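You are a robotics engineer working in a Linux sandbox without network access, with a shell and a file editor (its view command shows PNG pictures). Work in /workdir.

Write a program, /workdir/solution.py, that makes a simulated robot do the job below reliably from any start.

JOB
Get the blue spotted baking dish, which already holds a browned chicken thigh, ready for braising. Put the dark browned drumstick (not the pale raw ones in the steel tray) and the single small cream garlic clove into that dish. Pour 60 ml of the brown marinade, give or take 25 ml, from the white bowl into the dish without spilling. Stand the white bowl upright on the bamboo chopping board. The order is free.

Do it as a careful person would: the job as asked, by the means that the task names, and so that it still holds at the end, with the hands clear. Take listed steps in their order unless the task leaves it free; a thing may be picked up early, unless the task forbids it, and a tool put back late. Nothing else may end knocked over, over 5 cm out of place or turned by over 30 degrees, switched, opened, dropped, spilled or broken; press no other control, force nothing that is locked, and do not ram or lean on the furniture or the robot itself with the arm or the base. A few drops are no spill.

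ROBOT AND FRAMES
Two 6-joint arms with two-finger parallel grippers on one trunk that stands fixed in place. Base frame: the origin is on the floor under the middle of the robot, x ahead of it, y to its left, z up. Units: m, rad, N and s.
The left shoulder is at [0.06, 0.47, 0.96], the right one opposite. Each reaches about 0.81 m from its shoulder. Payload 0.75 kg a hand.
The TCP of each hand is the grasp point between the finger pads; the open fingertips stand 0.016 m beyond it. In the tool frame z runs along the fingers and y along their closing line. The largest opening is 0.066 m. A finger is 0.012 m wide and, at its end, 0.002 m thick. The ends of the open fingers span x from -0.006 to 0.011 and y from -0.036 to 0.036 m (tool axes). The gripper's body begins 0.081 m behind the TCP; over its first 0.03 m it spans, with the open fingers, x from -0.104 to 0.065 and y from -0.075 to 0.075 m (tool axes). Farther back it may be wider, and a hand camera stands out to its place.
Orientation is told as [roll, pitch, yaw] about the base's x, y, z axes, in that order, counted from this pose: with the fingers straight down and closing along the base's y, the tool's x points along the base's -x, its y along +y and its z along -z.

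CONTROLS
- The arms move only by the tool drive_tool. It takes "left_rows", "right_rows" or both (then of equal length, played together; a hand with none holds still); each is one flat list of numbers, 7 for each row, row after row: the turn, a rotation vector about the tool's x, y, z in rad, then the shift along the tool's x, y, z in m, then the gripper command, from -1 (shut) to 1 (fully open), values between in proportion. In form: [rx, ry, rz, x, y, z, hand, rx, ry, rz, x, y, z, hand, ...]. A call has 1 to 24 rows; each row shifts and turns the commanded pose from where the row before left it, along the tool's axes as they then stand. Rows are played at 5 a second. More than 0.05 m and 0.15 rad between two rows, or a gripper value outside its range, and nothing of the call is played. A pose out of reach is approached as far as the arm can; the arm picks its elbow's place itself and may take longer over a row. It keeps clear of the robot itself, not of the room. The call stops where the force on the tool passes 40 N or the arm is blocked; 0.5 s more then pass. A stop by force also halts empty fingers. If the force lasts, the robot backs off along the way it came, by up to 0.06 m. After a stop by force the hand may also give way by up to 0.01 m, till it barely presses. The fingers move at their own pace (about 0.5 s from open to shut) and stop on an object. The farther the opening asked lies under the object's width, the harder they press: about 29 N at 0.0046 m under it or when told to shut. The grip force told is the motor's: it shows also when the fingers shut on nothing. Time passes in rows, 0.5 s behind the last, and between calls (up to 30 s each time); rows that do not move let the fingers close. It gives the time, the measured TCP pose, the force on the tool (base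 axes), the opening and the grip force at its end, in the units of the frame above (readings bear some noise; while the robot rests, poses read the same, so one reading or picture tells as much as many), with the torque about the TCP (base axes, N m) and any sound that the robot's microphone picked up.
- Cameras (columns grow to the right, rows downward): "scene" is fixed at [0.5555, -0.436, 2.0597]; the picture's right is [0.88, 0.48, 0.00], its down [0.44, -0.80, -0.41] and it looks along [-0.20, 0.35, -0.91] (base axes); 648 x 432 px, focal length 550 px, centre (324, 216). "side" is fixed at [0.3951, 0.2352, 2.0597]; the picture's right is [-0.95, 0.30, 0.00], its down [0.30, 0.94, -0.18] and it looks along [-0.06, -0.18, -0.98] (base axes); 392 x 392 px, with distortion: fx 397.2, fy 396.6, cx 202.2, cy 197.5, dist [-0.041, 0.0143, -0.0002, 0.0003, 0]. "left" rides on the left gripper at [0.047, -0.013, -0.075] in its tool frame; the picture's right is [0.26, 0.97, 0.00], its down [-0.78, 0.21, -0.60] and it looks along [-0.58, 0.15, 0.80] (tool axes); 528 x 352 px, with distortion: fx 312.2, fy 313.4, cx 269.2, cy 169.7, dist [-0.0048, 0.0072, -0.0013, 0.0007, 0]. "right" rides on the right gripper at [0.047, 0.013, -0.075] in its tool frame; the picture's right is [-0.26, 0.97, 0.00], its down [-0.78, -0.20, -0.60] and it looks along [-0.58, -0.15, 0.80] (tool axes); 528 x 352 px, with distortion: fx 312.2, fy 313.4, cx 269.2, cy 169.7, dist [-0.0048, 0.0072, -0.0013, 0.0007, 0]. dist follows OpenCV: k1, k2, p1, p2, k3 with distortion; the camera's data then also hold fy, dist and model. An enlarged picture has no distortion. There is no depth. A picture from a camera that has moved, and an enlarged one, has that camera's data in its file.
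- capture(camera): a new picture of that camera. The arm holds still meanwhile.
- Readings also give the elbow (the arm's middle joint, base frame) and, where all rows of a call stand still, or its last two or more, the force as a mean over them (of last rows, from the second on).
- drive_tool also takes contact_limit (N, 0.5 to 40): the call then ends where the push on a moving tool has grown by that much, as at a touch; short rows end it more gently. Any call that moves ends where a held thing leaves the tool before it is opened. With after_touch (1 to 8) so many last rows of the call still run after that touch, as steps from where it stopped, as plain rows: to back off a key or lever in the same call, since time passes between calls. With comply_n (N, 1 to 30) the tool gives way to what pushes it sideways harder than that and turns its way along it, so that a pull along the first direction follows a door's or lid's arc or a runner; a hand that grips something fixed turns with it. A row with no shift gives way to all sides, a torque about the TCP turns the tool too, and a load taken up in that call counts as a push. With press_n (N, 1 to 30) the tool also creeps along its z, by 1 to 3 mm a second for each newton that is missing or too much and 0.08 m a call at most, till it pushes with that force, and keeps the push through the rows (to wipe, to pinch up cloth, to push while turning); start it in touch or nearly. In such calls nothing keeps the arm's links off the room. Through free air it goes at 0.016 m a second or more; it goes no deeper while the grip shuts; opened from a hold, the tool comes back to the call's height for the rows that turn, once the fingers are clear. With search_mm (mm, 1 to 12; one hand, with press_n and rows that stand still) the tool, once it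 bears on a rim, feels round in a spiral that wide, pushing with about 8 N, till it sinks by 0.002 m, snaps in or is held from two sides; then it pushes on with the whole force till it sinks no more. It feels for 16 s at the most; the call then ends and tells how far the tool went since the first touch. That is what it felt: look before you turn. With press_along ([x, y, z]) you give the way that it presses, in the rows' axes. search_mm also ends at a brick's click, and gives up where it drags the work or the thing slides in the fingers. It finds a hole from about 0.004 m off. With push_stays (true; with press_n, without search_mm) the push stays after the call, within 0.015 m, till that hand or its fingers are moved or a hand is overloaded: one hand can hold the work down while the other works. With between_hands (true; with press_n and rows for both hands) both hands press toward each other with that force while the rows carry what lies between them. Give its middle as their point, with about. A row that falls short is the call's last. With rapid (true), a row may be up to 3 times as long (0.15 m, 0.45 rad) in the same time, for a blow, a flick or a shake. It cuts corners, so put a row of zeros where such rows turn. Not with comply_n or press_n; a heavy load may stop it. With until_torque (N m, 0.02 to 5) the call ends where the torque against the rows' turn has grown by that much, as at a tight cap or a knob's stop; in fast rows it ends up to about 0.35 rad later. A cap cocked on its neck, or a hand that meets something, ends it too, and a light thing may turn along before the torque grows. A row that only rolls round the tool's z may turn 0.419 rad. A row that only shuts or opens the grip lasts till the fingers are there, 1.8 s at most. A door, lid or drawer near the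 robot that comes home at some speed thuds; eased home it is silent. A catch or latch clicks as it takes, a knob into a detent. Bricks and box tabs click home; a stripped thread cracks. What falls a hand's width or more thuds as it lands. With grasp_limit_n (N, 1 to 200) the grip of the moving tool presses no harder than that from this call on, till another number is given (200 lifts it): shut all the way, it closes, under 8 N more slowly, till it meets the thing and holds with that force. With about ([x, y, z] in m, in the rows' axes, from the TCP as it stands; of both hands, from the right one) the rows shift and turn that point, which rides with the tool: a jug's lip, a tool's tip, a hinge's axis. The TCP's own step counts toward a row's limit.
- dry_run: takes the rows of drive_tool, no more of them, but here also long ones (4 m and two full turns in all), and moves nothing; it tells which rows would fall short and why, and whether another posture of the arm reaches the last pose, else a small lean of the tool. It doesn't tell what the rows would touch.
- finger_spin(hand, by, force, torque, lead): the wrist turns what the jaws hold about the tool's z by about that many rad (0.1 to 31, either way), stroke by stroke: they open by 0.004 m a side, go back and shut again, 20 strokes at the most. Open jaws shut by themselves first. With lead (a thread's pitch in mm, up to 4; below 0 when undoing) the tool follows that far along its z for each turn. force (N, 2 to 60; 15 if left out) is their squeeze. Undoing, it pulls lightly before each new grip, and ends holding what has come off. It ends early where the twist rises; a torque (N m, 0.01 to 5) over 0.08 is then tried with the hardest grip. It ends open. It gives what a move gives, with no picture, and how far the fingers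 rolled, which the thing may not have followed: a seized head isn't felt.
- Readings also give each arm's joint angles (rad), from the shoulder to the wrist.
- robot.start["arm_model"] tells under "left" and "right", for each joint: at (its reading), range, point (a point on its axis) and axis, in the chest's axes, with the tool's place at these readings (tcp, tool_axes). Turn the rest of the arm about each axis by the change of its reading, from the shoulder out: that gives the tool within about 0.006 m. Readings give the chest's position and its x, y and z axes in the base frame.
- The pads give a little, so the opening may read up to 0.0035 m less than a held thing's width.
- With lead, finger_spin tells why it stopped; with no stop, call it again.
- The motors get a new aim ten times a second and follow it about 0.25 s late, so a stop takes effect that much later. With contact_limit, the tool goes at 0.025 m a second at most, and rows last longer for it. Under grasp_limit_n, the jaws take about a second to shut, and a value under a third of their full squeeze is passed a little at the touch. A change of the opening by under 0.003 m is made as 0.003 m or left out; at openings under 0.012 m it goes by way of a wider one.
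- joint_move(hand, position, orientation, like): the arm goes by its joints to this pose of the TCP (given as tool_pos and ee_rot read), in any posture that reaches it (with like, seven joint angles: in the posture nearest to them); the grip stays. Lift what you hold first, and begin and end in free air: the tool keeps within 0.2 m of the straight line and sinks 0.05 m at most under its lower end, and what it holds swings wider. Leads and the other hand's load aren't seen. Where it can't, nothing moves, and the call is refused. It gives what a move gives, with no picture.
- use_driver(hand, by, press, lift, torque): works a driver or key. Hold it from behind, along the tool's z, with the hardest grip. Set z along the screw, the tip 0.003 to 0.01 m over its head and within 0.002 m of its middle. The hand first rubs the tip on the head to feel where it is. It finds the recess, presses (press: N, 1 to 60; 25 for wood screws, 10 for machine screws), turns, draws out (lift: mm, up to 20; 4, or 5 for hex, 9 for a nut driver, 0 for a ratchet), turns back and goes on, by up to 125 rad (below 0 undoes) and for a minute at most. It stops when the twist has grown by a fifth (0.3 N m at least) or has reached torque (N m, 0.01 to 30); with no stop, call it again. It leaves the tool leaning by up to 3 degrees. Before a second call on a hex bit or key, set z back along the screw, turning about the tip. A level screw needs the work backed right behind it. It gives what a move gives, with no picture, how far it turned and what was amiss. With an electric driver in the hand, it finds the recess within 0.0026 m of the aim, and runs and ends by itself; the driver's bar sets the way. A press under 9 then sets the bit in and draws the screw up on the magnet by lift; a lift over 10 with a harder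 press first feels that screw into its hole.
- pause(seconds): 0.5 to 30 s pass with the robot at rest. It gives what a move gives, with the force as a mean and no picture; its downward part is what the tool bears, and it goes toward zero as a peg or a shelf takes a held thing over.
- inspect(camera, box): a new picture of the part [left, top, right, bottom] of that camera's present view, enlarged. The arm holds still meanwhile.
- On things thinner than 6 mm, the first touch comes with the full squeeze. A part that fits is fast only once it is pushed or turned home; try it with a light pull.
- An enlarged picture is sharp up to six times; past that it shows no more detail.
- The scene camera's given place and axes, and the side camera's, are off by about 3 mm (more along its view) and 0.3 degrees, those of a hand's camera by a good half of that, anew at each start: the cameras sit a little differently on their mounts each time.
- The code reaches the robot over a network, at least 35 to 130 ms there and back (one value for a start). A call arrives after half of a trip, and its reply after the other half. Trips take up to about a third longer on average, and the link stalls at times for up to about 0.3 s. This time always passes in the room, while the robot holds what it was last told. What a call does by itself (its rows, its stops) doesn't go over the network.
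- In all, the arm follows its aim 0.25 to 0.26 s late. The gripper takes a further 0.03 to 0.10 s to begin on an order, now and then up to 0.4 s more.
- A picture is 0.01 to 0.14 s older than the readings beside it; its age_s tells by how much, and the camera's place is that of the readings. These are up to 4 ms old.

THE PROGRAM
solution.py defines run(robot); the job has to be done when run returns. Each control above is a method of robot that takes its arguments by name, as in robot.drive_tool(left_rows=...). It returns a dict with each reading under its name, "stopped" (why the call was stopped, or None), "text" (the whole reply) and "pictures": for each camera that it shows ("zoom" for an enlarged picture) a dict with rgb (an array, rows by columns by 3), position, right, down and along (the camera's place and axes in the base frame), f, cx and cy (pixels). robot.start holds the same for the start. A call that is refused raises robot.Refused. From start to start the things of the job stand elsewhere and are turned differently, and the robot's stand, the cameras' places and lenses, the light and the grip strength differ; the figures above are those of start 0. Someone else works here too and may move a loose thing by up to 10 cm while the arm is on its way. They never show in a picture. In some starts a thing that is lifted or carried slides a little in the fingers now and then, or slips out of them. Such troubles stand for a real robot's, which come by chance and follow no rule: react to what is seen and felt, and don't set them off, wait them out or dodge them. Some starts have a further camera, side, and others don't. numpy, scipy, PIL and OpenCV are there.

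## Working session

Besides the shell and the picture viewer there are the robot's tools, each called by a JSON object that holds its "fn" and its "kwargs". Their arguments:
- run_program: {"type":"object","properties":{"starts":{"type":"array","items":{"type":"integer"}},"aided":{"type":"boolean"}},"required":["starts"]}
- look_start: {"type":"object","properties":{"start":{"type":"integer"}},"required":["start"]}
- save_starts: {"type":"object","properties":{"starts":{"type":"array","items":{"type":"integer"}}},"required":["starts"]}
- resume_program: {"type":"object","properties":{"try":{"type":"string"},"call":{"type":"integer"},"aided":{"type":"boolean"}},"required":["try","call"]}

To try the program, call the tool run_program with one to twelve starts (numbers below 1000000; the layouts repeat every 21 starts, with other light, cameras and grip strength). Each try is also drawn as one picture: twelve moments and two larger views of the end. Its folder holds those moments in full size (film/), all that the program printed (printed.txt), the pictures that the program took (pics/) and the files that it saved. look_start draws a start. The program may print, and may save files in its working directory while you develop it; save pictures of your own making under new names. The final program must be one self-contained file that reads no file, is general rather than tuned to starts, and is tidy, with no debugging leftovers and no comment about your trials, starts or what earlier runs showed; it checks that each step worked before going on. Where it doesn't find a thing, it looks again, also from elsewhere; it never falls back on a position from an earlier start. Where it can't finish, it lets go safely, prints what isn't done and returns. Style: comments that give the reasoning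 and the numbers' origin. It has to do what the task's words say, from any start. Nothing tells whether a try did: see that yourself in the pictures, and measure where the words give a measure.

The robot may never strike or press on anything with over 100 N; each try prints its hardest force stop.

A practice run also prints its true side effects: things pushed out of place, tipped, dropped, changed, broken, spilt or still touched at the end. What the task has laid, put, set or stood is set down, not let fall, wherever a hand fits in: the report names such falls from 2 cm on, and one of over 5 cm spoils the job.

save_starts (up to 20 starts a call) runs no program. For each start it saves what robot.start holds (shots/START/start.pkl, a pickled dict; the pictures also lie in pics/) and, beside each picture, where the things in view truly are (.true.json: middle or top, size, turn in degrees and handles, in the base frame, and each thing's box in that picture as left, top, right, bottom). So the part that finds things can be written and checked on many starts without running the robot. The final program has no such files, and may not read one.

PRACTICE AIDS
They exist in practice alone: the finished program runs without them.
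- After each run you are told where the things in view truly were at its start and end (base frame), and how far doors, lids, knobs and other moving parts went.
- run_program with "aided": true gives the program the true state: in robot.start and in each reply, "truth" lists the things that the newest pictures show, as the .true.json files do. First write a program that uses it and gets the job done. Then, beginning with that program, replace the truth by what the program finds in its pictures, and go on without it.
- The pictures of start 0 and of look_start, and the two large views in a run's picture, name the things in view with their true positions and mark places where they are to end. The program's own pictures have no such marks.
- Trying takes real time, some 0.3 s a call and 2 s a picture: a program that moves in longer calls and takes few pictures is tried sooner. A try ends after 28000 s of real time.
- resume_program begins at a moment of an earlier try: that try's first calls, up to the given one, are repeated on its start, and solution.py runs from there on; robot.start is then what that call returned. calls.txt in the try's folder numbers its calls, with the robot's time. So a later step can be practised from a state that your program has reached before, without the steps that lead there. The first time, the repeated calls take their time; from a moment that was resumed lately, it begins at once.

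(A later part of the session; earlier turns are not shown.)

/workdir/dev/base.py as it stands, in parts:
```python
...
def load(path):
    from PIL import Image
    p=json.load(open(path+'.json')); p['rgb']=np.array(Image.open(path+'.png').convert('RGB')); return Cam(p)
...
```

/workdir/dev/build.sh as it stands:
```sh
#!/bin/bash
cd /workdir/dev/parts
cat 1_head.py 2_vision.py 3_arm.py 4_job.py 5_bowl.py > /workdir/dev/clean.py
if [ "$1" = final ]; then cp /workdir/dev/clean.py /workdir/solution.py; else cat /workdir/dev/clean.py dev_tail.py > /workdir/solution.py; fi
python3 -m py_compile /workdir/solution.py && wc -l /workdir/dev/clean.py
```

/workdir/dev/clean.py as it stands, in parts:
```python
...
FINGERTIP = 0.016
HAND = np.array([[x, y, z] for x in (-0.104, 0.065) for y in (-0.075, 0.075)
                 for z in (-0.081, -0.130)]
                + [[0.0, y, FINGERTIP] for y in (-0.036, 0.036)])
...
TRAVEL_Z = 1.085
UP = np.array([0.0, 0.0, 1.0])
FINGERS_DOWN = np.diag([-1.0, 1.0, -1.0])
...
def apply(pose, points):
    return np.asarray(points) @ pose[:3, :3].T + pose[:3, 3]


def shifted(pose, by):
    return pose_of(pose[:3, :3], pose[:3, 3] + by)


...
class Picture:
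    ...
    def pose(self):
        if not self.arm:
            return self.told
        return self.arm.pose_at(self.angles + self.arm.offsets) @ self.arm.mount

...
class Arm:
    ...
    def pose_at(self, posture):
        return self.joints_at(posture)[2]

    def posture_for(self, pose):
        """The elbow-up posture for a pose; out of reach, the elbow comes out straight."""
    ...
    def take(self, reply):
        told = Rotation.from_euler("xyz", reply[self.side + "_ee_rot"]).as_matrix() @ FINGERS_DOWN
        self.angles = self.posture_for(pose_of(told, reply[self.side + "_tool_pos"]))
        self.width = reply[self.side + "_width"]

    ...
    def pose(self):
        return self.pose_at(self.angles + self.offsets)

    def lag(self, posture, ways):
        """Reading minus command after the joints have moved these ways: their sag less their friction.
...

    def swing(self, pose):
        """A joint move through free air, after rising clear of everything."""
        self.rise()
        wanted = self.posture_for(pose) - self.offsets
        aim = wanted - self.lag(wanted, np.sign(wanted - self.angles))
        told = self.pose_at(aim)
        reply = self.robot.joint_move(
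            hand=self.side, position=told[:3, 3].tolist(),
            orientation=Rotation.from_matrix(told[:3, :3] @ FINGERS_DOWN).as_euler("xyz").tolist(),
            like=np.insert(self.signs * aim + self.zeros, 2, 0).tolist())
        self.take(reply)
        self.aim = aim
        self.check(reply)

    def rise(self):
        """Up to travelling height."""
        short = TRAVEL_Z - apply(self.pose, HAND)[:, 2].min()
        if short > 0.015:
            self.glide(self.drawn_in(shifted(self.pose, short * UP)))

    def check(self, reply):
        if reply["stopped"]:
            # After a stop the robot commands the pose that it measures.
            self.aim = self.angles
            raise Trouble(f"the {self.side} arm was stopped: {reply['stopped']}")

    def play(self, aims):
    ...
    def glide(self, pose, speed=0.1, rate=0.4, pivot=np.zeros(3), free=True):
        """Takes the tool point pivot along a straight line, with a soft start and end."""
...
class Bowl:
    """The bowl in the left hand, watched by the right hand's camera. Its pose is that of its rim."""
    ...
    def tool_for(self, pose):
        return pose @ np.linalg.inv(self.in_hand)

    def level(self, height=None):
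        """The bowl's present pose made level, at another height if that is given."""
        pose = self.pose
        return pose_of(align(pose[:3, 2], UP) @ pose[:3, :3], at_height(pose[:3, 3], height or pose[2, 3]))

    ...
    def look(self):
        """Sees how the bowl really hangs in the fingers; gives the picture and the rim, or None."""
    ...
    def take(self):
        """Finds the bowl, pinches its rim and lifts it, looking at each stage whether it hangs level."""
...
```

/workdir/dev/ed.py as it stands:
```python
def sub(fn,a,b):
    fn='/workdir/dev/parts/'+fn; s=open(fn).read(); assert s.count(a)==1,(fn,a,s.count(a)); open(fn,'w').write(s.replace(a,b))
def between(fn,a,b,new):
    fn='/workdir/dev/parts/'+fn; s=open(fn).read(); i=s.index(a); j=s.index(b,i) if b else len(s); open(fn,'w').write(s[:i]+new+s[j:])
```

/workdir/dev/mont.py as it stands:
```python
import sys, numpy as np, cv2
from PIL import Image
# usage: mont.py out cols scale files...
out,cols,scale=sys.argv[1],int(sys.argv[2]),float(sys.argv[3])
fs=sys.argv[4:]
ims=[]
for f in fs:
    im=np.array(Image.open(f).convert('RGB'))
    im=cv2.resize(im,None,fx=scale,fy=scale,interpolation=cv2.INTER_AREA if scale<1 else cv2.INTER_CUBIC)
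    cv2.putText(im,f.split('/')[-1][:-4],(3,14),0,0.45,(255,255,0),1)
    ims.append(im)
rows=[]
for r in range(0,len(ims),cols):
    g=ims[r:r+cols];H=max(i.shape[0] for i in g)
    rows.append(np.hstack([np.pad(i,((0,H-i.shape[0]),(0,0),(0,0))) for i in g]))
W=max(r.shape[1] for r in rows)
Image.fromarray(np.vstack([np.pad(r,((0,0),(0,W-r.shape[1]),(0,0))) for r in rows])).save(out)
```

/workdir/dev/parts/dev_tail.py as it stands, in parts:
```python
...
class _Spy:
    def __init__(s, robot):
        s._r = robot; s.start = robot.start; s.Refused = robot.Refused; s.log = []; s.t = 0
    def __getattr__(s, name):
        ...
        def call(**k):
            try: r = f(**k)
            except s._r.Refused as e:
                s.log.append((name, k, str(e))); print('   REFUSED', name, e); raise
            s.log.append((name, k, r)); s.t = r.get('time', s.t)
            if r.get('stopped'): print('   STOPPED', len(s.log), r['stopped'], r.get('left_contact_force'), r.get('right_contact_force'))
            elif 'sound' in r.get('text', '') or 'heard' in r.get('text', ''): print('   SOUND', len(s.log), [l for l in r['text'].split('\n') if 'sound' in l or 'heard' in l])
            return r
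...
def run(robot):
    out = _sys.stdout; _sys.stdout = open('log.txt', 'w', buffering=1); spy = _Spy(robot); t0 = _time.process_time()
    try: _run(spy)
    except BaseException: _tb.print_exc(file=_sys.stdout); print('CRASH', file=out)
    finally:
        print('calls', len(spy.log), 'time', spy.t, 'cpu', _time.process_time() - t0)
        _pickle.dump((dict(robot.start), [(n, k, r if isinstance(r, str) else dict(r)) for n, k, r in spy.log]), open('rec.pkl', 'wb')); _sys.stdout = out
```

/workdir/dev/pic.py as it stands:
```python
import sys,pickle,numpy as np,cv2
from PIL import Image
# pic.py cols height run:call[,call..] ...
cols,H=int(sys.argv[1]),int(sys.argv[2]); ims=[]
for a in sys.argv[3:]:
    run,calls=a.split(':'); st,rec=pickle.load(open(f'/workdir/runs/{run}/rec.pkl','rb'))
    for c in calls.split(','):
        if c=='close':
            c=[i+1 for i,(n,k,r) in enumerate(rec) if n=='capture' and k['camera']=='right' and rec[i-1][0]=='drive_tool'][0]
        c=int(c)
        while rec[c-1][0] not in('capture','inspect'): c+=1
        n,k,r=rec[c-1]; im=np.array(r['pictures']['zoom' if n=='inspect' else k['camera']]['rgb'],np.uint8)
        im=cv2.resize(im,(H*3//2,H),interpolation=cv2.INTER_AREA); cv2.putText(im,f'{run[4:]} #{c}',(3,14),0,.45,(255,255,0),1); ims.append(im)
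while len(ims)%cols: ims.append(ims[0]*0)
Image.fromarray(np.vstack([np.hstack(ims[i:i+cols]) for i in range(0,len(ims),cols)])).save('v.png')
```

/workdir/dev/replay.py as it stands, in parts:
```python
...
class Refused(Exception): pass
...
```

```bash
cd /workdir/dev; python3 rep.py 018 | cut -c1-900; sed -n '/^put/,$p' ../runs/018_start109/log.txt | sed -n '/sight left bowl/,$p' | cut -c1-150 | head -50
```

```text
== 018_start107
   width 0.0438 | put w0.0438 | width 0.0122 | put w0.0118 | poured 58 of 122 | Done, with 58 ml of marinade. | calls 173 time 187.8 cpu 8 | droop -8..1, -10..0 qmin 0.80 | last in-pour 55
== 018_start108
   close [0.0091 0.006  0.    ] | width 0.0443 | put w0.0439 | width 0.0116 | put w0.0116 | REFUSED joint_move it found no way there; nothing moved | the bowl is no longer where it was | REFUSED joint_move it found no way there; nothing moved | the bowl is no longer where it was | REFUSED joint_move it found no way there; nothing moved | the bowl is no longer where it was | REFUSED joint_move it found no way there; nothing moved | the bowl is no longer where it was | REFUSED joint_move it found no way there; nothing moved | the bowl is no longer where it was | REFUSED joint_move it found no way there; nothing moved | the bowl is no longer where it was | Not done: the bowl is not seen standing on the board; 0 ml of marinade were poured instead of 60 | calls 125 time 137.1 cpu 4
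== 018_start109
   width 0.0458 | STOPPED 33 stopped in row 8 (right hand): the held thing left the tool; the commanded pose is now the measured one [1.0, -1.4, 0.9] [4.5, 3.1, 1.8] | the right arm was stopped: stopped in row 8 (right hand): the held thing left the tool; the commanded pose is now the measured one | width 0.0117 | put w0.0117 | bowl not seen | bowl not seen | the bowl is out of sight | bowl not seen | bowl not seen | REFUSED joint_move it found no way there; nothing moved | poured 59 of 78 | Done, with 59 ml of marinade. | calls 205 time 240.6 cpu 18 | droop -4..2, -10..19 qmin 0.77 | last in-pour 54
== 018_start110
   width 0.0415 | put w0.0414 | width 0.0116 | put w0.0116 | REFUSED joint_move it found no way there; nothing moved | REFUSED joint_move it found no way there; nothing moved | poured 57 of 126 | Done, with 57 ml of marinade. | calls 166 time 192.3 cpu 7 | droop -7..1, -9..0 qmin 0.76 | last in-pour 56
== 018_start111
   close [0.0092 0.0107 0.    ] | width 0.0452 | put w0.0450 | width 0.012 | put w0.0118 | poured 52 of 113 | Done, with 52 ml of marinade. | calls 167 time 179.7 cpu 10 | droop -6..0, -11..1 qmin 0.77 | last in-pour 52
== 018_start112
   close [0.0063 0.0106 0.    ] | width 0.043 | dish moved [ 0.0058 -0.0032  0.    ] width 0.0403 | put w0.0400 | width 0.0118 | put w0.0115 | poured 61 of 122 | Done, with 61 ml of marinade. | calls 167 time 192.6 cpu 9 | droop -5..1, -8..1 qmin 0.79 | last in-pour 55
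== 018_start113
   width 0.0422 | put w0.0422 | width 0.0118 | put w0.0118 | the bowl is nowhere to be seen | poured 57 of 145 | Done, with 57 ml of marinade. | calls 177 time 192.0 cpu 14 | droop -3..1, -9..1 qmin 0.77 | last in-pour 53
== 018_start114
   width 0.0451 | put w0.0410 | width 0.0112 | put w0.0112 | REFUSED joint_move it found no way there; nothing moved | the bowl is no longer where it was | REFUSED joint_move it found no way there; nothing moved | the bowl is no longer where it was | REFUSED joint_move it found no way there; nothing moved | the bowl is no longer where it was | REFUSED joint_move it found no way there; nothing moved | the bowl is no longer where it was | REFUSED joint_move it found no way there; nothing moved | the bowl is no longer where it was | REFUSED joint_move it found no way there; nothing moved | the bowl is no longer where it was | Not done: the bowl is not seen standing on the board; 0 ml of marinade were poured instead of 60 | calls 125 time 137.7 cpu 4
   #69 sight left bowl q1.00 raw [0.4996 0.2521 0.969 ] [-2.  -3.2] fit [0.4968 0.2532 0.9689] [-1.7 -2.7] off [ 0.5  0.1 -0.  -3.8 -1.4  2.5]
   #71 sight left bowl q0.87 raw [0.4977 0.257  0.971 ] [-0.7 -0.7] fit [0.4964 0.2574 0.9697] [-0.2 -0.6] off [ 0.8  0.3 -0.1 -4.2 -1.2  2.8]
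   #73 sight left bowl q0.82 raw [0.4947 0.2516 0.968 ] [-1.5  0.2] fit [0.4926 0.254  0.9678] [-1.1  0.1] off [ 1.   0.3 -0.1 -4.3 -0.6  2.8]
   #77 sight right bowl q0.98 raw [0.4944 0.2565 0.9679] [-0.1  0.9] fit [0.4932 0.257  0.9679] [-0.   0.9] off [ 0.5  0.2  0.5 -2.3 -0.7 -1.6]
   #79 sight right bowl q0.90 raw [0.4933 0.2569 0.968 ] [-0.1  1. ] fit [0.4934 0.2572 0.9682] [-0.1  1. ] off [ 0.5  0.3  0.5 -2.2 -0.6 -1.6]
   #82 bowl [0.4933 0.2523 0.9692] [ 1.6 -1. ] 0.86 in hand [ 2. -1.  2.] [ 1.8 -0.1] w 0.0117 V 147
   #84 bowl [0.4875 0.2513 0.9744] [-8.5 -5.3] 0.91 in hand [-1. -4. -8.] [-4.4 -8.6] w 0.0109 V 144
   #86 bowl [0.4918 0.2546 0.9856] [-1. -2.] 0.87 in hand [ -2.  -4. -11.] [ -4.5 -10. ] w 0.0112 V 146
   #88 bowl [0.4926 0.2541 0.9896] [-0.2 -0.8] 0.89 in hand [ -2.  -4. -11.] [ -4.3 -10.3] w 0.0112 V 146
   bowl not seen
   bowl not seen
the bowl is out of sight
   bowl not seen
   #98 bowl [0.5172 0.2444 0.9753] [11.5 26.1] 0.8 in hand [21. -5. -7.] [-3.9 18.8] w 0.0039 V 69
   bowl not seen
   #107 sight left bowl q0.80 raw [0.5042 0.228  0.9709] [ 2.9 -0.9] fit [0.5068 0.2268 0.9702] [ 2.7 -0.8] off [ 1.   0.4 -0.2 -4.3 -0.8  2.9]
   REFUSED joint_move it found no way there; nothing moved
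   #112 sight right bowl q0.93 raw [0.5067 0.225  0.9674] [0.4 0.5] fit [0.5063 0.2259 0.9678] [0.4 0.5] off [ 0.2  0.3  0.4 -2.2 -0.7 -1.7]
   #114 sight right bowl q0.94 raw [0.5063 0.2258 0.968 ] [0.4 0.5] fit [0.5065 0.2261 0.9681] [0.4 0.5] off [ 0.2  0.4  0.4 -2.2 -0.7 -1.7]
   #117 bowl [0.5148 0.2174 0.968 ] [0.8 0.5] 0.79 in hand [10. -4. -1.] [0.6 0.6] w 0.0109 V 71
   #119 bowl [0.5097 0.2186 0.9788] [-3.1 -4.6] 0.82 in hand [ 7. -5. -7.] [-0.7 -4.6] w 0.0114 V 63
   #121 bowl [0.5148 0.2182 0.9888] [-0.7 -1.1] 0.81 in hand [ 7. -5. -8.] [-0.9 -5.4] w 0.0114 V 78
   #123 bowl [0.5157 0.2206 1.063 ] [ 0.3 -1.5] 0.88 in hand [ 7. -4. -9.] [-0.5 -6.3] w 0.0114 V 79
pour plan (np.float64(0.9000000000000001), -2.6, 0.035) -0.01749626022727435
   #125 sight right dish q0.78 raw [ 0.452  -0.1079  0.9591] [ 0.9 -0.2] fit [ 0.4525 -0.1078  0.9592] [ 0.8 -0.2] off [ 0.2  0.4  0.4 -2.2 -0.7 -1.7]
   #127 bowl [ 0.4411 -0.0711  1.0707] [ 2.2 -1.6] 0.79 in hand [ 8. -2. -5.] [ 1.  -7.7] w 0.0117 V 77
   #128 sight right dish q0.56 raw [ 0.4526 -0.1073  0.9591] [0.9 0.4] fit [ 0.4531 -0.1068  0.9593] [0.9 0.4] off [ 0.3  0.4  0.4 -2.3 -0.8 -1.7]
   #130 bowl [ 0.4417 -0.0712  1.0716] [ 1.9 -1.5] 0.85 in hand [ 8. -1. -6.] [ 0.9 -7.6] w 0.0117 V 78
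   #131 bowl [ 0.4418 -0.0711  1.0714] [ 1.8 -1.4] 0.88 in hand [ 8. -1. -6.] [ 0.7 -7.5] w 0.0117 V 78
poured 0.0 of 77.76947771233185
   #133 bowl [ 0.4459 -0.0726  1.0651] [-24.2 -13.3] 0.85 in hand [ 12.   2. -10.] [-0.5 -8.9] w 0.0117 V 67
   #135 bowl [ 0.4413 -0.0755  1.0638] [-24.4 -12.8] 0.84 in hand [ 12.   2. -10.] [-0.4 -8.9] w 0.0117 V 66
   #137 bowl [ 0.4386 -0.0748  1.0644] [-23.1 -12. ] 0.86 in hand [ 12.   2. -10.] [-0.3 -8.7] w 0.0117 V 66
   #140 bowl [ 0.4401 -0.0727  1.0694] [-31.1 -15.7] 0.88 in hand [ 12.   2. -11.] [-1.6 -9.4] w 0.0117 V 67
   #142 bowl [ 0.4403 -0.0736  1.0718] [-31.1 -15.5] 0.88 in hand [ 13.   2. -11.] [-1.5 -9.4] w 0.0117 V 67
tilt 38.1 -0.2801559342949247
   #144 bowl [ 0.4391 -0.0738  1.0698] [-32.8 -15.9] 0.88 in hand [ 12.   2. -11.] [-1.9 -9.3] w 0.0117 V 65
tilt 39.5 1.4986717533763567
   #146 bowl [ 0.4412 -0.0732  1.0716] [-33.5 -17. ] 0.88 in hand [ 12.   2. -12.] [-2.1 -9.5] w 0.0117 V 67
tilt 41.0 -0.09901547253942056
   #148 bowl [ 0.4407 -0.0739  1.07  ] [-34.8 -17.1] 0.88 in hand [ 11.   2. -12.] [-2.7 -9.2] w 0.0117 V 66
tilt 42.4 0.6831316997492962
   #150 bowl [ 0.4405 -0.0739  1.0704] [-35.1 -17.8] 0.88 in hand [ 12.   2. -11.] [-2.6 -9.3] w 0.0117 V 65
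tilt 43.8 1.9860635608775823
   #152 bowl [ 0.4415 -0.0739  1.0693] [-36.7 -18.1] 0.9 in hand [ 12.   2. -11.] [-3.  -9.1] w 0.0117 V 64
tilt 45.3 2.612801883285428
   #154 bowl [ 0.4417 -0.0738  1.0704] [-37.3 -18.8] 0.89 in hand [ 12.   2. -11.] [-3.  -9.2] w 0.0117 V 61
tilt 46.7 5.436082890860952
   #156 bowl [ 0.4418 -0.0738  1.0701] [-38.3 -18.8] 0.88 in hand [ 11.   2. -12.] [-3.3 -9. ] w 0.0117 V 56
tilt 48.1 10.898702993540041
```

```bash
cd /workdir/dev; python3 pic.py 5 200 018_start109:88,90,92,95,98,101 018_start108:79,80 018_start114:79,80; python3 - <<'E'
import pickle
st,rec=pickle.load(open('/workdir/runs/018_start109/rec.pkl','rb'))
for i in list(range(29,36))+list(range(86,104)):
    n,k,r=rec[i]; print(i+1,n,len(k.get('left_rows',k.get('right_rows',[])))//7,k.get('camera',''),*([r.get('time'),r.get('left_tool_pos' if i>50 else 'right_tool_pos'),r.get('left_width' if i>50 else 'right_width'),[l for l in r['text'].split('\n') if 'sound' in l.lower() or 'thud' in l]] if isinstance(r,dict) else [r]))
for s in(108,114):
  st,rec=pickle.load(open(f'/workdir/runs/018_start{s}/rec.pkl','rb'))
  for i in range(73,84):
    n,k,r=rec[i]; print(i+1,n,k.get('hand',k.get('camera','')),*([r.get('left_tool_pos'),r.get('right_tool_pos')] if isinstance(r,dict) else [k['position'],r]))
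E
```

```text
30 inspect 0 left None None None []
31 drive_tool 9  36.5 [0.4721, -0.1449, 1.0786] 0.0447 []
32 inspect 0 left None None None []
33 drive_tool 8  39.6 [0.4917, -0.128, 0.9914] 0.0 []
34 drive_tool 3  41.0 [0.4916, -0.128, 0.9913] 0.012 []
35 drive_tool 6  42.9 [0.4769, -0.1429, 1.0558] 0.012 []
36 drive_tool 3  44.3 [0.4623, -0.1539, 1.1163] 0.012 []
87 drive_tool 2  109.0 [0.5258, 0.3118, 0.9621] 0.0112 []
88 inspect 0 right None None None []
89 drive_tool 9  111.6 [0.5282, 0.3139, 1.0366] 0.0242 []
90 inspect 0 right None None None []
91 capture 0 right None None None []
92 inspect 0 right None None None []
93 capture 0 right None None None []
94 inspect 0 right None None None []
95 capture 0 right None None None []
96 drive_tool 11  120.2 [0.5275, 0.3125, 0.965] 0.0031 []
97 drive_tool 8  122.4 [0.5281, 0.3126, 0.9445] 0.0039 []
98 inspect 0 right None None None []
99 drive_tool 4  125.0 [0.5266, 0.3129, 0.939] 0.0044 []
100 inspect 0 right None None None []
101 capture 0 right None None None []
102 drive_tool 3  129.0 [0.5246, 0.3105, 0.9354] 0.0406 []
103 drive_tool 7  131.0 [0.5157, 0.3296, 0.9895] 0.0403 []
104 drive_tool 6  132.9 [0.5177, 0.3339, 1.1081] 0.0403 []
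74 joint_move left [0.4071, 0.2981, 1.1233] [0.2929, -0.4646, 1.1627]
75 inspect left None None
76 joint_move left [0.5097, 0.4354, 1.0979] [0.2927, -0.4646, 1.1626]
77 drive_tool  [0.5097, 0.4355, 1.098] [0.2926, -0.4646, 1.1626]
78 joint_move right [0.3506803177715744, 0.10750493096493918, 1.2620173778269366] it found no way there; nothing moved
79 capture right None None
80 capture right None None
81 joint_move right [0.5095, 0.4355, 1.098] [0.2931, -0.4658, 1.1626]
82 joint_move left [0.4686, 0.3492, 1.1538] [0.2931, -0.4659, 1.1628]
83 inspect left None None
84 joint_move left [0.5118, 0.4358, 1.098] [0.2931, -0.466, 1.163]
74 joint_move left [0.3609, 0.3204, 1.1266] [0.2958, -0.47, 1.1611]
75 inspect left None None
76 joint_move left [0.465, 0.4708, 1.1081] [0.2956, -0.47, 1.1611]
77 drive_tool  [0.4649, 0.4712, 1.1079] [0.2955, -0.47, 1.1612]
78 joint_move right [0.331592715745316, 0.1294626816002853, 1.258470262854398] it found no way there; nothing moved
79 capture right None None
80 capture right None None
81 joint_move right [0.4648, 0.4712, 1.1078] [0.2962, -0.4692, 1.1606]
82 joint_move left [0.4254, 0.3816, 1.1678] [0.2965, -0.4691, 1.1609]
83 inspect left None None
84 joint_move left [0.4655, 0.47, 1.1074] [0.2974, -0.4687, 1.1608]
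```

View /workdir/dev/v.png

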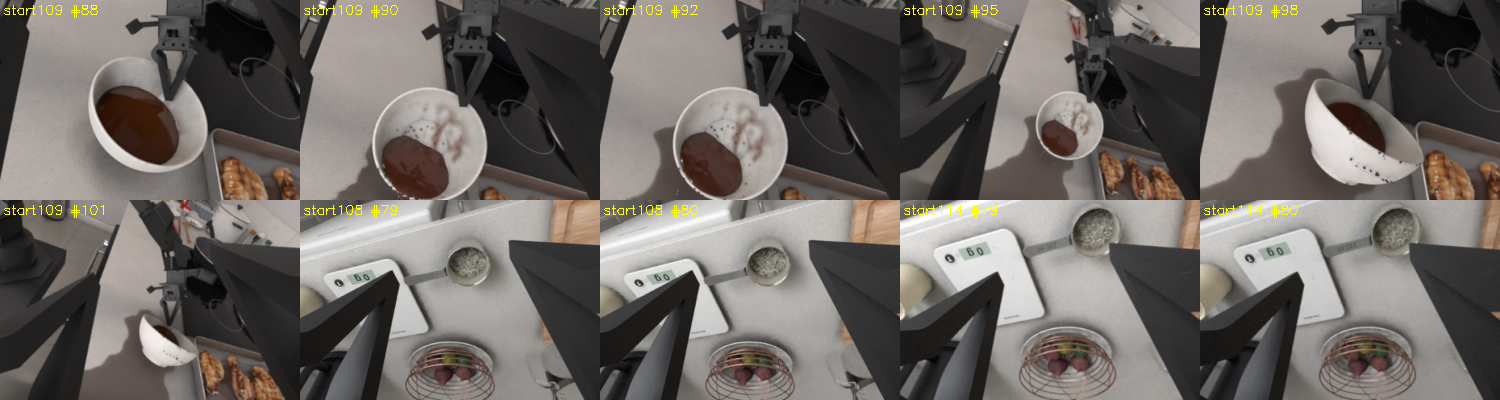

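```bash
cd /workdir/dev; cat > e4.py <<'E'
from ed import *
f='3_arm.py'
between(f,"    def swing(self, pose):","    def rise(self):",'''    def swing(self, pose):
        """A joint move through free air, after rising clear of everything."""
        self.rise()
        wanted = self.posture_for(pose) - self.offsets
        try:
            self.move_joints(wanted)
        except self.robot.Refused:
            # A long swing strays too far from the straight line; its halves don't.
            halfway = (self.angles + wanted) / 2
            while apply(self.pose_at(halfway), HAND)[:, 2].min() < TRAVEL_Z:
                halfway[1] -= 0.05
            self.move_joints(halfway)
            self.move_joints(wanted)

    def move_joints(self, wanted):
        aim = wanted - self.lag(wanted, np.sign(wanted - self.angles))
        told = self.pose_at(aim)
        reply = self.robot.joint_move(
            hand=self.side, position=told[:3, 3].tolist(),
            orientation=Rotation.from_matrix(told[:3, :3] @ FINGERS_DOWN).as_euler("xyz").tolist(),
            like=np.insert(self.signs * aim + self.zeros, 2, 0).tolist())
        self.take(reply)
        self.aim = aim
        self.check(reply)

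''')
f='dev_tail.py'
sub(f,"s._r = robot; s.start = robot.start; s.Refused = robot.Refused; s.log = []; s.t = 0",
"""s._r = robot; s.start = robot.start; s.Refused = robot.Refused; s.log = []; s.t = 0; s.old = []
        if globals().get('RESUME'):
            s.start, rec = _pickle.load(open(f'/workdir/runs/{RESUME[0]}/rec.pkl', 'rb')); s.old = rec[:RESUME[1]]""")
sub(f,"            try: r = f(**k)\n","""            if len(s.log) < len(s.old):
                n, _, r = s.old[len(s.log)]; assert n == name, (len(s.log), n, name); s.log.append((name, k, r))
                if isinstance(r, str): raise s.Refused(r)
                return r
            try: r = f(**k)
""")
sub(f,"_pickle.dump((dict(robot.start),","_pickle.dump((dict(spy.start),")
E
cp clean.py clean018.py; python3 e4.py; ./build.sh; sed -n 80,92p ../runs/018_start109/calls.txt | cut -c1-100; python3 - <<'E'
import pickle
for run in('017_start100','018_start109','016_start4','018_start111'):
    st,rec=pickle.load(open(f'/workdir/runs/{run}/rec.pkl','rb'))
    print(run,[(i+1,r['left_width'],r['left_finger_force']) for i,(n,k,r) in enumerate(rec) if isinstance(r,dict) and r.get('left_finger_force',0)>5][:14])
E
cat > exp4.py <<'E'

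RESUME=('018_start109',87)
_bring=Bowl.bring_to
def _b(self,pose,within=.006,speed=.08):
    if pose[2,3]<1.02: return _bring(self,pose,within,speed)
    O=self.level()
    for dz in np.arange(.006,.085,.006):
        self.arm.glide(self.tool_for(shifted(O,dz*UP)) if 0 else shifted(T0.setdefault(0,self.arm.pose),dz*UP),.05)
        self.look(); print('      t',self.kitchen.robot.t,'depth %.1f'%(-1e3*apply(np.linalg.inv(self.in_hand),FINGERTIP*UP)[2]),self.kitchen.robot.log[-2][2].get('left_finger_force'))
    raise SystemExit
T0={}
Bowl.bring_to=_b
E
cat clean018.py exp4.py parts/dev_tail.py > ../solution.py
```

```text
1537 /workdir/dev/clean.py
80 102.4 s drive_tool
81 103.8 s drive_tool
82 104.0 s inspect
83 105.9 s drive_tool
84 106.0 s inspect
85 107.8 s drive_tool
86 107.9 s inspect
87 109.0 s drive_tool
88 109.2 s inspect
89 111.6 s drive_tool
90 111.8 s inspect
91 112.7 s capture
92 113.6 s inspect
017_start100 [(86, 0.0111, 25.2), (88, 0.0105, 25.7), (90, 0.0105, 24.9), (92, 0.0186, 25.2), (94, 0.0186, 24.9), (96, 0.0186, 25.0), (98, 0.0186, 25.1), (100, 0.0186, 24.9), (103, 0.0186, 24.9), (106, 0.0186, 26.1), (108, 0.0122, 25.2), (109, 0.0119, 25.0), (111, 0.003, 24.9), (113, 0.003, 25.5)]
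018_start109 [(81, 0.0117, 20.6), (83, 0.0109, 19.4), (85, 0.0112, 19.3), (87, 0.0112, 18.9), (89, 0.0242, 20.8), (96, 0.0031, 20.5), (97, 0.0039, 21.0), (99, 0.0044, 20.6), (116, 0.0109, 20.9), (118, 0.0114, 21.6), (120, 0.0114, 21.1), (122, 0.0114, 21.4), (124, 0.0114, 21.3), (126, 0.0117, 21.3)]
016_start4 [(99, 0.0119, 33.3), (101, 0.0111, 33.1), (103, 0.0109, 32.9), (105, 0.0109, 33.3), (107, 0.0109, 33.1), (109, 0.0109, 33.3), (111, 0.0111, 32.7), (114, 0.0111, 32.4), (117, 0.0111, 33.1), (119, 0.0111, 33.1), (121, 0.0111, 33.0), (123, 0.0111, 33.3), (124, 0.0111, 32.8), (126, 0.0111, 32.6)]
018_start111 [(82, 0.011, 22.7), (84, 0.0103, 22.8), (86, 0.0103, 23.0), (88, 0.0103, 22.7), (90, 0.0103, 23.1), (92, 0.0105, 22.6), (94, 0.0105, 23.1), (97, 0.0105, 23.1), (100, 0.0105, 23.4), (102, 0.0105, 23.6), (104, 0.0105, 23.3), (105, 0.0105, 23.1), (107, 0.0105, 23.2), (109, 0.0105, 23.4)]
```

```bash
cd /workdir/dev; ls; cat build.sh; wc -l parts/*; cat parts/5_bowl.py
```

```text
D.pkl
__pycache__
base.py
build.sh
calib.py
clean.py
clean018.py
col.py
e1.py
e2.py
e3.py
e4.py
ed.py
exp1.py
exp2.py
exp3.py
exp4.py
feas.py
fitd.py
g1.py
g2.py
lag.pkl
lay.py
m0.png
m1.png
m2.png
m3.png
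mask.py
mont.py
montage.py
montage2.py
parts
parts_bak1
pic.py
rep.py
replay.py
t1.py
t10.py
t11.py
t12.py
t13.py
t14.py
t15.py
t16.py
t17.py
t18.py
t19.py
t2.py
t20.py
t3.py
t4.py
t5.py
t6.py
t7.py
t8.py
t9.py
trace.py
v.png
v2.png
vis.py
#!/bin/bash
cd /workdir/dev/parts
cat 1_head.py 2_vision.py 3_arm.py 4_job.py 5_bowl.py > /workdir/dev/clean.py
if [ "$1" = final ]; then cp /workdir/dev/clean.py /workdir/solution.py; else cat /workdir/dev/clean.py dev_tail.py > /workdir/solution.py; fi
python3 -m py_compile /workdir/solution.py && wc -l /workdir/dev/clean.py
  236 parts/1_head.py
  292 parts/2_vision.py
  232 parts/3_arm.py
  407 parts/4_job.py
  370 parts/5_bowl.py
   38 parts/dev_tail.py
 1575 total


# ---------------------------------------------------------------- the bowl

def rim_grip():
    """The tool's pose on the bowl's rim, in a frame at the rim's centre with y toward the grip.

    The fingers lie along the wall 20 degrees below the sphere's equator and reach 0.03 m
    down it, so that their edges wedge against its curve. They lean 38 degrees along the rim,
    which gives the wrist the range for the pour; leaning more, they would lose their hold.
    """
    below, lean = np.radians([20, 38])
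    outward = np.array([0, np.cos(below), -np.sin(below)])
    along = turn(-lean * outward) @ [0, -np.sin(below), -np.cos(below)]
    aside = np.cross(outward, along)
    return pose_of(np.c_[aside, outward, along],
                   BOWL_CENTRE * UP + BOWL.radius * outward + 0.003 * along - 0.009 * aside)


def off_the_rim(pose):
    """The tool's pose drawn up and back along the fingers, till their tips clear the rim by 0.02 m."""
    return shifted(pose, 0.055 * unit(UP - pose[:3, 2]))


class Bowl:
    """The bowl in the left hand, watched by the right hand's camera. Its pose is that of its rim."""

    GRIP = rim_grip()
    # The rim's centre when carried and poured from: tilted, the foot hangs 0.08 m lower.
    HIGH = MEAT_TOP_Z + 0.08 + 0.022

    def __init__(self, kitchen):
        self.kitchen, self.arm, self.eye = kitchen, kitchen.left, kitchen.right
        self.in_hand = np.linalg.inv(self.GRIP)
        self.origin = None               # where it stood before it was lifted
        self.last_seen = None
        self.regrips = 0
        self.full = None
        self.poured = 0.0

    @property
    def pose(self):
        return self.arm.pose @ self.in_hand

    @property
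    def held(self):
        """The wall is 0.004 m thick, and its curve adds to the reading the more the bowl has turned."""
        return self.arm.command == -1 and 0.0015 < self.arm.width < 0.03

    def tool_for(self, pose):
        return pose @ np.linalg.inv(self.in_hand)

    def level(self, height=None):
        """The bowl's present pose made level, at another height if that is given."""
        pose = self.pose
        return pose_of(align(pose[:3, 2], UP) @ pose[:3, :3], at_height(pose[:3, 3], height or pose[2, 3]))

    def drawn_in(self, pose):
        return self.arm.drawn_in(self.tool_for(pose)) @ self.in_hand

    def move(self, pose, speed=0.08, rate=0.25, free=True):
        if not self.held:
            raise Trouble("the bowl has left the fingers")
        self.arm.glide(self.tool_for(pose), speed, rate, self.in_hand[:3, 3], free)

    def look(self):
        """Sees how the bowl really hangs in the fingers; gives the picture and the rim, or None."""
        pose = self.pose
        picture, rim = self.kitchen.look_at_rim(self.eye, BOWL, pose[:3, 3], pose[:3, 2])
        if rim is None:
            print("   bowl not seen")
            return None
        self.last_seen = rim.centre
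        self.in_hand = np.linalg.inv(self.arm.pose) @ pose_of(align(pose[:3, 2], rim.normal) @ pose[:3, :3], rim.centre)
        N = self.GRIP @ self.in_hand; print(f"   #{len(self.kitchen.robot.log)} bowl", rim.centre, np.degrees(rim.normal[:2]).round(1), round(rim.quality, 2), "in hand", (N[:3, 3] * 1e3).round(0), np.degrees(N[:2, 2]).round(1), "w", self.arm.width, "V", round(measure_volume(picture, rim) or 0))
        return picture, rim

    def bring_to(self, pose, within=0.006, speed=0.08):
        """Moves the bowl to a pose, by sight."""
        for _ in range(3):
            self.move(pose, speed)
            if not (self.look() or self.look()):
                raise Trouble("the bowl is out of sight")
            if (np.linalg.norm(self.pose[:3, 3] - pose[:3, 3]) < within
                    and angle_between(self.pose[:3, 2], pose[:3, 2]) < 8 * within):
                return

    def volume(self):
        for _ in range(2):
            seen = self.look()
            volume = measure_volume(*seen) if seen else None
            if volume is not None:
                return volume
        raise Trouble("the marinade's level is not to be seen")

    def easiest_yaw(self, centre, lifts):
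        """The turn about the upright at which the arm holds the bowl best, at these heights over centre."""
        ahead = azimuth_of(centre - self.arm.shoulder)

        def merit(yaw):
            ease = min(self.arm.ease(self.tool_for(pose_of(about_z(yaw), centre + lift * UP))) for lift in lifts)
            return min(ease, 0.3) - 0.1 * abs(yaw - ahead - 0.4)

        return max(ahead + np.arange(-0.6, 1.41, 0.1), key=merit)

    # -- taking it

    def take(self):
        """Finds the bowl, pinches its rim and lifts it, looking at each stage whether it hangs level."""
        kitchen, arm = self.kitchen, self.arm
        kitchen.park(self.eye)
        kitchen.find(arm, BOWL, 0.28, self.last_seen)
        for sideways in (-0.9, 0.9) if self.last_seen is None else ():
            if kitchen.go_to_view(arm, kitchen.place(BOWL), 0.28, 1.0, sideways):
                kitchen.sight(arm, BOWL)
        self.in_hand = np.linalg.inv(self.GRIP)
        self.last_seen = centre = kitchen.standing(BOWL, kitchen.place(BOWL))
        self.origin = pose_of(about_z(self.easiest_yaw(centre, (0, self.HIGH - centre[2]))), centre)
        grip = self.tool_for(self.origin)
        before = off_the_rim(grip)
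        arm.swing(arm.drawn_in(shifted(before, 0.1 * UP)))
        arm.grip(0.05)
        kitchen.go_to_view(self.eye, centre + 0.04 * UP, 0.34, 0.95, avoid=[grip])
        for pose in (None, before):
            if pose is not None:
                arm.reach(pose, within=0.003)
            if not kitchen.sight(self.eye, BOWL) or apart(kitchen.place(BOWL), centre) > 0.015:
                self.last_seen = kitchen.place(BOWL)
                raise Trouble("the bowl is no longer where it was")
        arm.reach(grip, speed=0.03, free=False)
        arm.grip(0)
        self.look()
        self.bring_to(self.level(centre[2] + 0.025), speed=0.02)
        self.check_pinch()
        self.bring_to(self.drawn_in(self.level(self.HIGH)), within=0.01, speed=0.05)
        self.check_pinch()

    def check_pinch(self):
        """A bowl that has slid may flop over in the pour, so it is put back and taken anew, up to three times.

        A firm pinch gives by 0.2 rad at most under the weight, and stays 0.027 m deep or more.
        """
        depth = -apply(np.linalg.inv(self.in_hand), FINGERTIP * UP)[2]
        given = angle_between((self.GRIP @ self.in_hand)[:3, 2], UP)
        if (depth < 0.022 or given > 0.3) and not self.has_poured and self.regrips < 3:
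            self.regrips += 1
            raise Trouble("the bowl has slid in the fingers")

    # -- pouring

    def plan_pour(self, dish, steepest):
        """A function from tilt to the bowl's pose over the dish, and the azimuth that it pours to.

        The marinade clings to the outer wall and falls from under the bowl's middle, so that
        goes over the dish's middle, or up to 0.035 m short of it if the reach calls for that.
        """
        ahead = azimuth_of(dish - self.arm.shoulder)

        def plan(yaw, lip, short):
            way = heading(ahead + yaw + lip)
            centre = at_height(dish - 0.01 * way - short * heading(ahead), self.HIGH)
            return lambda tilt: pose_of(turn(np.cross(UP, way) * tilt) @ about_z(ahead + yaw), centre)

        def merit(option):
            tools = [self.tool_for(plan(*option)(tilt)) for tilt in np.linspace(0, steepest, 4)]
            clearance = min(apply(tool, HAND)[:, 2].min() for tool in tools) - MEAT_TOP_Z
            return min(*map(self.arm.ease, tools), 0.15, 10 * clearance) - 0.05 * abs(option[1] + 2.3) - 4 * option[2]

        # The fingers are at 1.57 rad round the rim; a lip at -2.3 faces the watching arm.
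        best = max(product(np.arange(-0.2, 1.41, 0.1), (-1.7, -2.0, -2.3, -2.6, -2.9), (0, 0.02, 0.035)), key=merit)
        print("pour plan", best, merit(best))
        if merit(best) < -0.3:
            raise Trouble("the dish is out of reach for pouring")
        return plan(*best), ahead + best[0] + best[1]

    def go_over_dish(self):
        """Sets up the camera and carries the level bowl over the dish; gives the pour's poses."""
        kitchen = self.kitchen
        for _ in range(4):
            dish = kitchen.place(DISH)
            tilted, way = self.plan_pour(dish, 1.1)
            # From in front of the lip the camera sees the marinade's edge at every tilt.
            kitchen.go_to_view(self.eye, tilted(0)[:3, 3] - 0.04 * UP, 0.32, 0.9, azimuth=way + 0.25,
                               avoid=[self.tool_for(tilted(tilt)) for tilt in (0, 0.5, 1.0)])
            if not kitchen.sight(self.eye, DISH):
                kitchen.find(self.eye, DISH)
            elif apart(kitchen.place(DISH), dish) < 0.01:
                self.bring_to(tilted(0))
                kitchen.sight(self.eye, DISH)
                if apart(kitchen.place(DISH), dish) < 0.01:
                    return tilted
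        raise Trouble("the bowl could not be brought over the dish")

    def pour_rest(self, tilted):
        """Tilts on in small steps till enough has left the bowl, and tilts back.

        A degree of tilt is worth about 8 ml, and the flow lags it by some seconds.
        """
        tilt = brimming_tilt(self.full - self.poured) - 0.08
        steepest = brimming_tilt(max(self.full - POUR_ML - POUR_TOLERANCE, 0)) + 0.12
        try:
            # Coming from well below, no correction can spill over the lip.
            self.bring_to(tilted(tilt - 0.15))
            self.move(tilted(tilt))
            self.arm.wait(1.0)
            # Tilted, the surface reads a little lower than at rest, so like is compared with like.
            full, flow = self.volume() + self.poured, 0.0
            while self.poured + 0.7 * flow < POUR_ML - 4 and tilt < steepest:
                self.check_pinch()
                if flow < 5:
                    tilt += 0.025
                    self.move(tilted(tilt))
                else:
                    self.arm.wait(0.6)
                gone = full - self.volume()
                self.poured, flow = gone, max(gone - self.poured, 0.0)
                print("tilt", np.degrees(tilt).round(1), self.poured)
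        finally:
            if self.held:
                self.move(tilted(tilt - 0.25), rate=0.6)
                self.move(tilted(0))

    def pour(self):
        """Pours, measures what is left in the level bowl, and adds more if it was too little."""
        tilted = self.go_over_dish()
        for _ in range(4):
            # The marinade comes to rest, and the last drops fall while the bowl is over the dish.
            self.arm.wait(2.0)
            left = np.mean([self.volume(), self.volume()])
            self.full = self.full or left
            self.poured = self.full - left
            print("poured", self.poured, "of", self.full)
            if self.has_poured:
                return
            self.check_pinch()
            self.pour_rest(tilted)

    @property
    def has_poured(self):
        """The volume is seen to within about 10 ml, so only the middle half of the tolerance counts."""
        return self.poured > POUR_ML - POUR_TOLERANCE / 2

    # -- standing it on the board

    def plan_stand(self):
        """The pose on the board, within reach, that keeps the bowl farthest from the dish and the edges.

        The foot must stay inside the groove, 0.03 m from the short edges; behind the long
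        edges there are tall things, so there the whole bowl stays over the board.
        """
        board, dish = self.kitchen.board, self.kitchen.place(DISH)
        grid = np.stack(np.meshgrid(*(np.arange(-half, half, 0.004) for half in BOARD_HALF), [BOWL_HEIGHT]), -1)
        spots = apply(board, grid.reshape(-1, 3))
        # At the height of the dish's rim the bowl's radius is 0.068 m.
        room = np.minimum((board_margin(board, spots) - [BOWL_FOOT + 0.025, BOWL_OUTSIDE]).min(1),
                          apart(spots, dish) - (DISH.radius + DISH.edge + 0.068))
        # Beyond 0.68 m from the shoulder the elbow gets straight.
        merit = room - 0.2 * np.maximum(apart(spots, self.arm.shoulder) - 0.68, 0)
        for index in np.argsort(-merit)[:200:2]:
            pose = pose_of(about_z(self.easiest_yaw(spots[index], (0, 0.04))), spots[index])
            if room[index] > -0.012 and self.arm.ease(self.tool_for(pose)) > 0:
                print("stand", spots[index] - dish, room[index], azimuth_of(pose[:3, 0]), self.arm.posture_for(self.tool_for(pose)))
                return pose
        raise Trouble("there is no room for the bowl on the board")

    def stand_on_board(self):
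        kitchen = self.kitchen
        kitchen.locate_board()
        for _ in range(3):
            dish, stand = kitchen.place(DISH), self.plan_stand()
            self.move(self.drawn_in(shifted(stand, (self.HIGH - stand[2, 3]) * UP)))
            kitchen.go_to_view(self.eye, stand[:3, 3] + 0.02 * UP, 0.34, 1.0, avoid=[self.tool_for(stand)])
            kitchen.sight(self.eye, DISH)
            if apart(kitchen.place(DISH), dish) < 0.006:
                break
        self.look()
        # At 0.05 m the foot is still over the dish's rim.
        self.bring_to(self.drawn_in(shifted(stand, 0.05 * UP)), speed=0.05)
        self.bring_to(shifted(stand, 0.015 * UP), within=0.003, speed=0.04)
        self.origin = stand
        self.lower_onto(stand)
        self.let_go()

    def check_stand(self):
        """The free bowl has to be seen upright, with its whole foot on the board."""
        kitchen = self.kitchen
        kitchen.park(self.arm)
        kitchen.find(self.eye, BOWL, near=self.last_seen)
        seen, self.last_seen = kitchen.sightings[-1], kitchen.place(BOWL)
        if (angle_between(seen.picture.pose[:3, :3] @ seen.normal, UP) > 0.1
                or abs(self.last_seen[2] - seen.height) > 0.01
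                or board_margin(kitchen.board, self.last_seen).min() < BOWL_FOOT):
            raise Trouble("the bowl does not stand upright on the board")

    def lower_onto(self, pose):
        """Sets the bowl down. The soft arm is sent 4 mm too deep, and deeper while the bowl still sinks."""
        height, in_hand = np.inf, self.in_hand
        for deeper in (0.004, 0.008, 0.012, 0.016):
            self.move(shifted(pose, -deeper * UP), speed=0.02, free=False)
            seen = self.look()
            self.in_hand = in_hand
            if not seen or seen[1].centre[2] > height - 0.0012:
                break
            height = seen[1].centre[2]

    def let_go(self):
        """Opens the fingers and draws them off the rim."""
        arm = self.arm
        if arm.command == -1:
            arm.grip(0.04)
        if arm.pose[2, 3] < BOARD_Z + BOWL_HEIGHT + 0.02:
            arm.glide(arm.drawn_in(off_the_rim(arm.pose)), speed=0.04)
        arm.rise()

    def put_back(self):
        """Stands a bowl that is still held where it stood before, and leaves the hand open and high."""
        if self.held:
            if apart(self.pose[:3, 3], self.origin[:3, 3]) > 0.03:
                self.move(self.drawn_in(self.level(self.HIGH)))
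                self.move(self.drawn_in(shifted(self.origin, (self.HIGH - self.origin[2, 3]) * UP)))
                self.kitchen.go_to_view(self.eye, self.origin[:3, 3] + 0.04 * UP, 0.34, 0.95,
                                        avoid=[self.tool_for(self.origin)])
            self.look()
            self.move(shifted(self.origin, 0.015 * UP), speed=0.04)
            self.lower_onto(self.origin)
        self.let_go()

    # -- all of it

    def try_once(self):
        self.take()
        if not self.has_poured:
            self.pour()
        self.stand_on_board()

    def run(self):
        """Whatever goes wrong, stands the bowl, looks anew and goes on from there. True once it is on the board."""
        for _ in range(6):
            self.kitchen.attempt(self.try_once)
            if not self.kitchen.attempt(self.put_back, times=3):
                break
            if self.has_poured and self.kitchen.attempt(self.check_stand):
                return True
        return False


# ---------------------------------------------------------------- the job

def run(robot):
    """The food goes in first: it would splash in the marinade."""
    kitchen = Kitchen(robot)
    undone = []
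    if kitchen.attempt(kitchen.survey, times=3):
        print("board", kitchen.board[:3, 3] - kitchen.place(DISH), azimuth_of(kitchen.board[:3, 0]), kitchen.place(DISH))
        for food in (DRUMSTICK, GARLIC):
            if not Transfer(kitchen, food).run():
                undone.append(f"the {food.name} is not in the dish")
        bowl = Bowl(kitchen)
        if not bowl.run():
            undone.append("the bowl is not seen standing on the board")
        if abs(bowl.poured - POUR_ML) > POUR_TOLERANCE:
            undone.append(f"{bowl.poured:.0f} ml of marinade were poured instead of {POUR_ML:.0f}")
        kitchen.find(kitchen.right, DISH)
    else:
        undone.append("all of it, since the dish on its board was not found")
    for arm in (kitchen.left, kitchen.right):
        # A hand that could not set its load down keeps it rather than drop it.
        if arm.command > -1:
            kitchen.attempt(kitchen.park, arm, times=2)
    print("Not done: " + "; ".join(undone) if undone else f"Done, with {bowl.poured:.0f} ml of marinade.")
```

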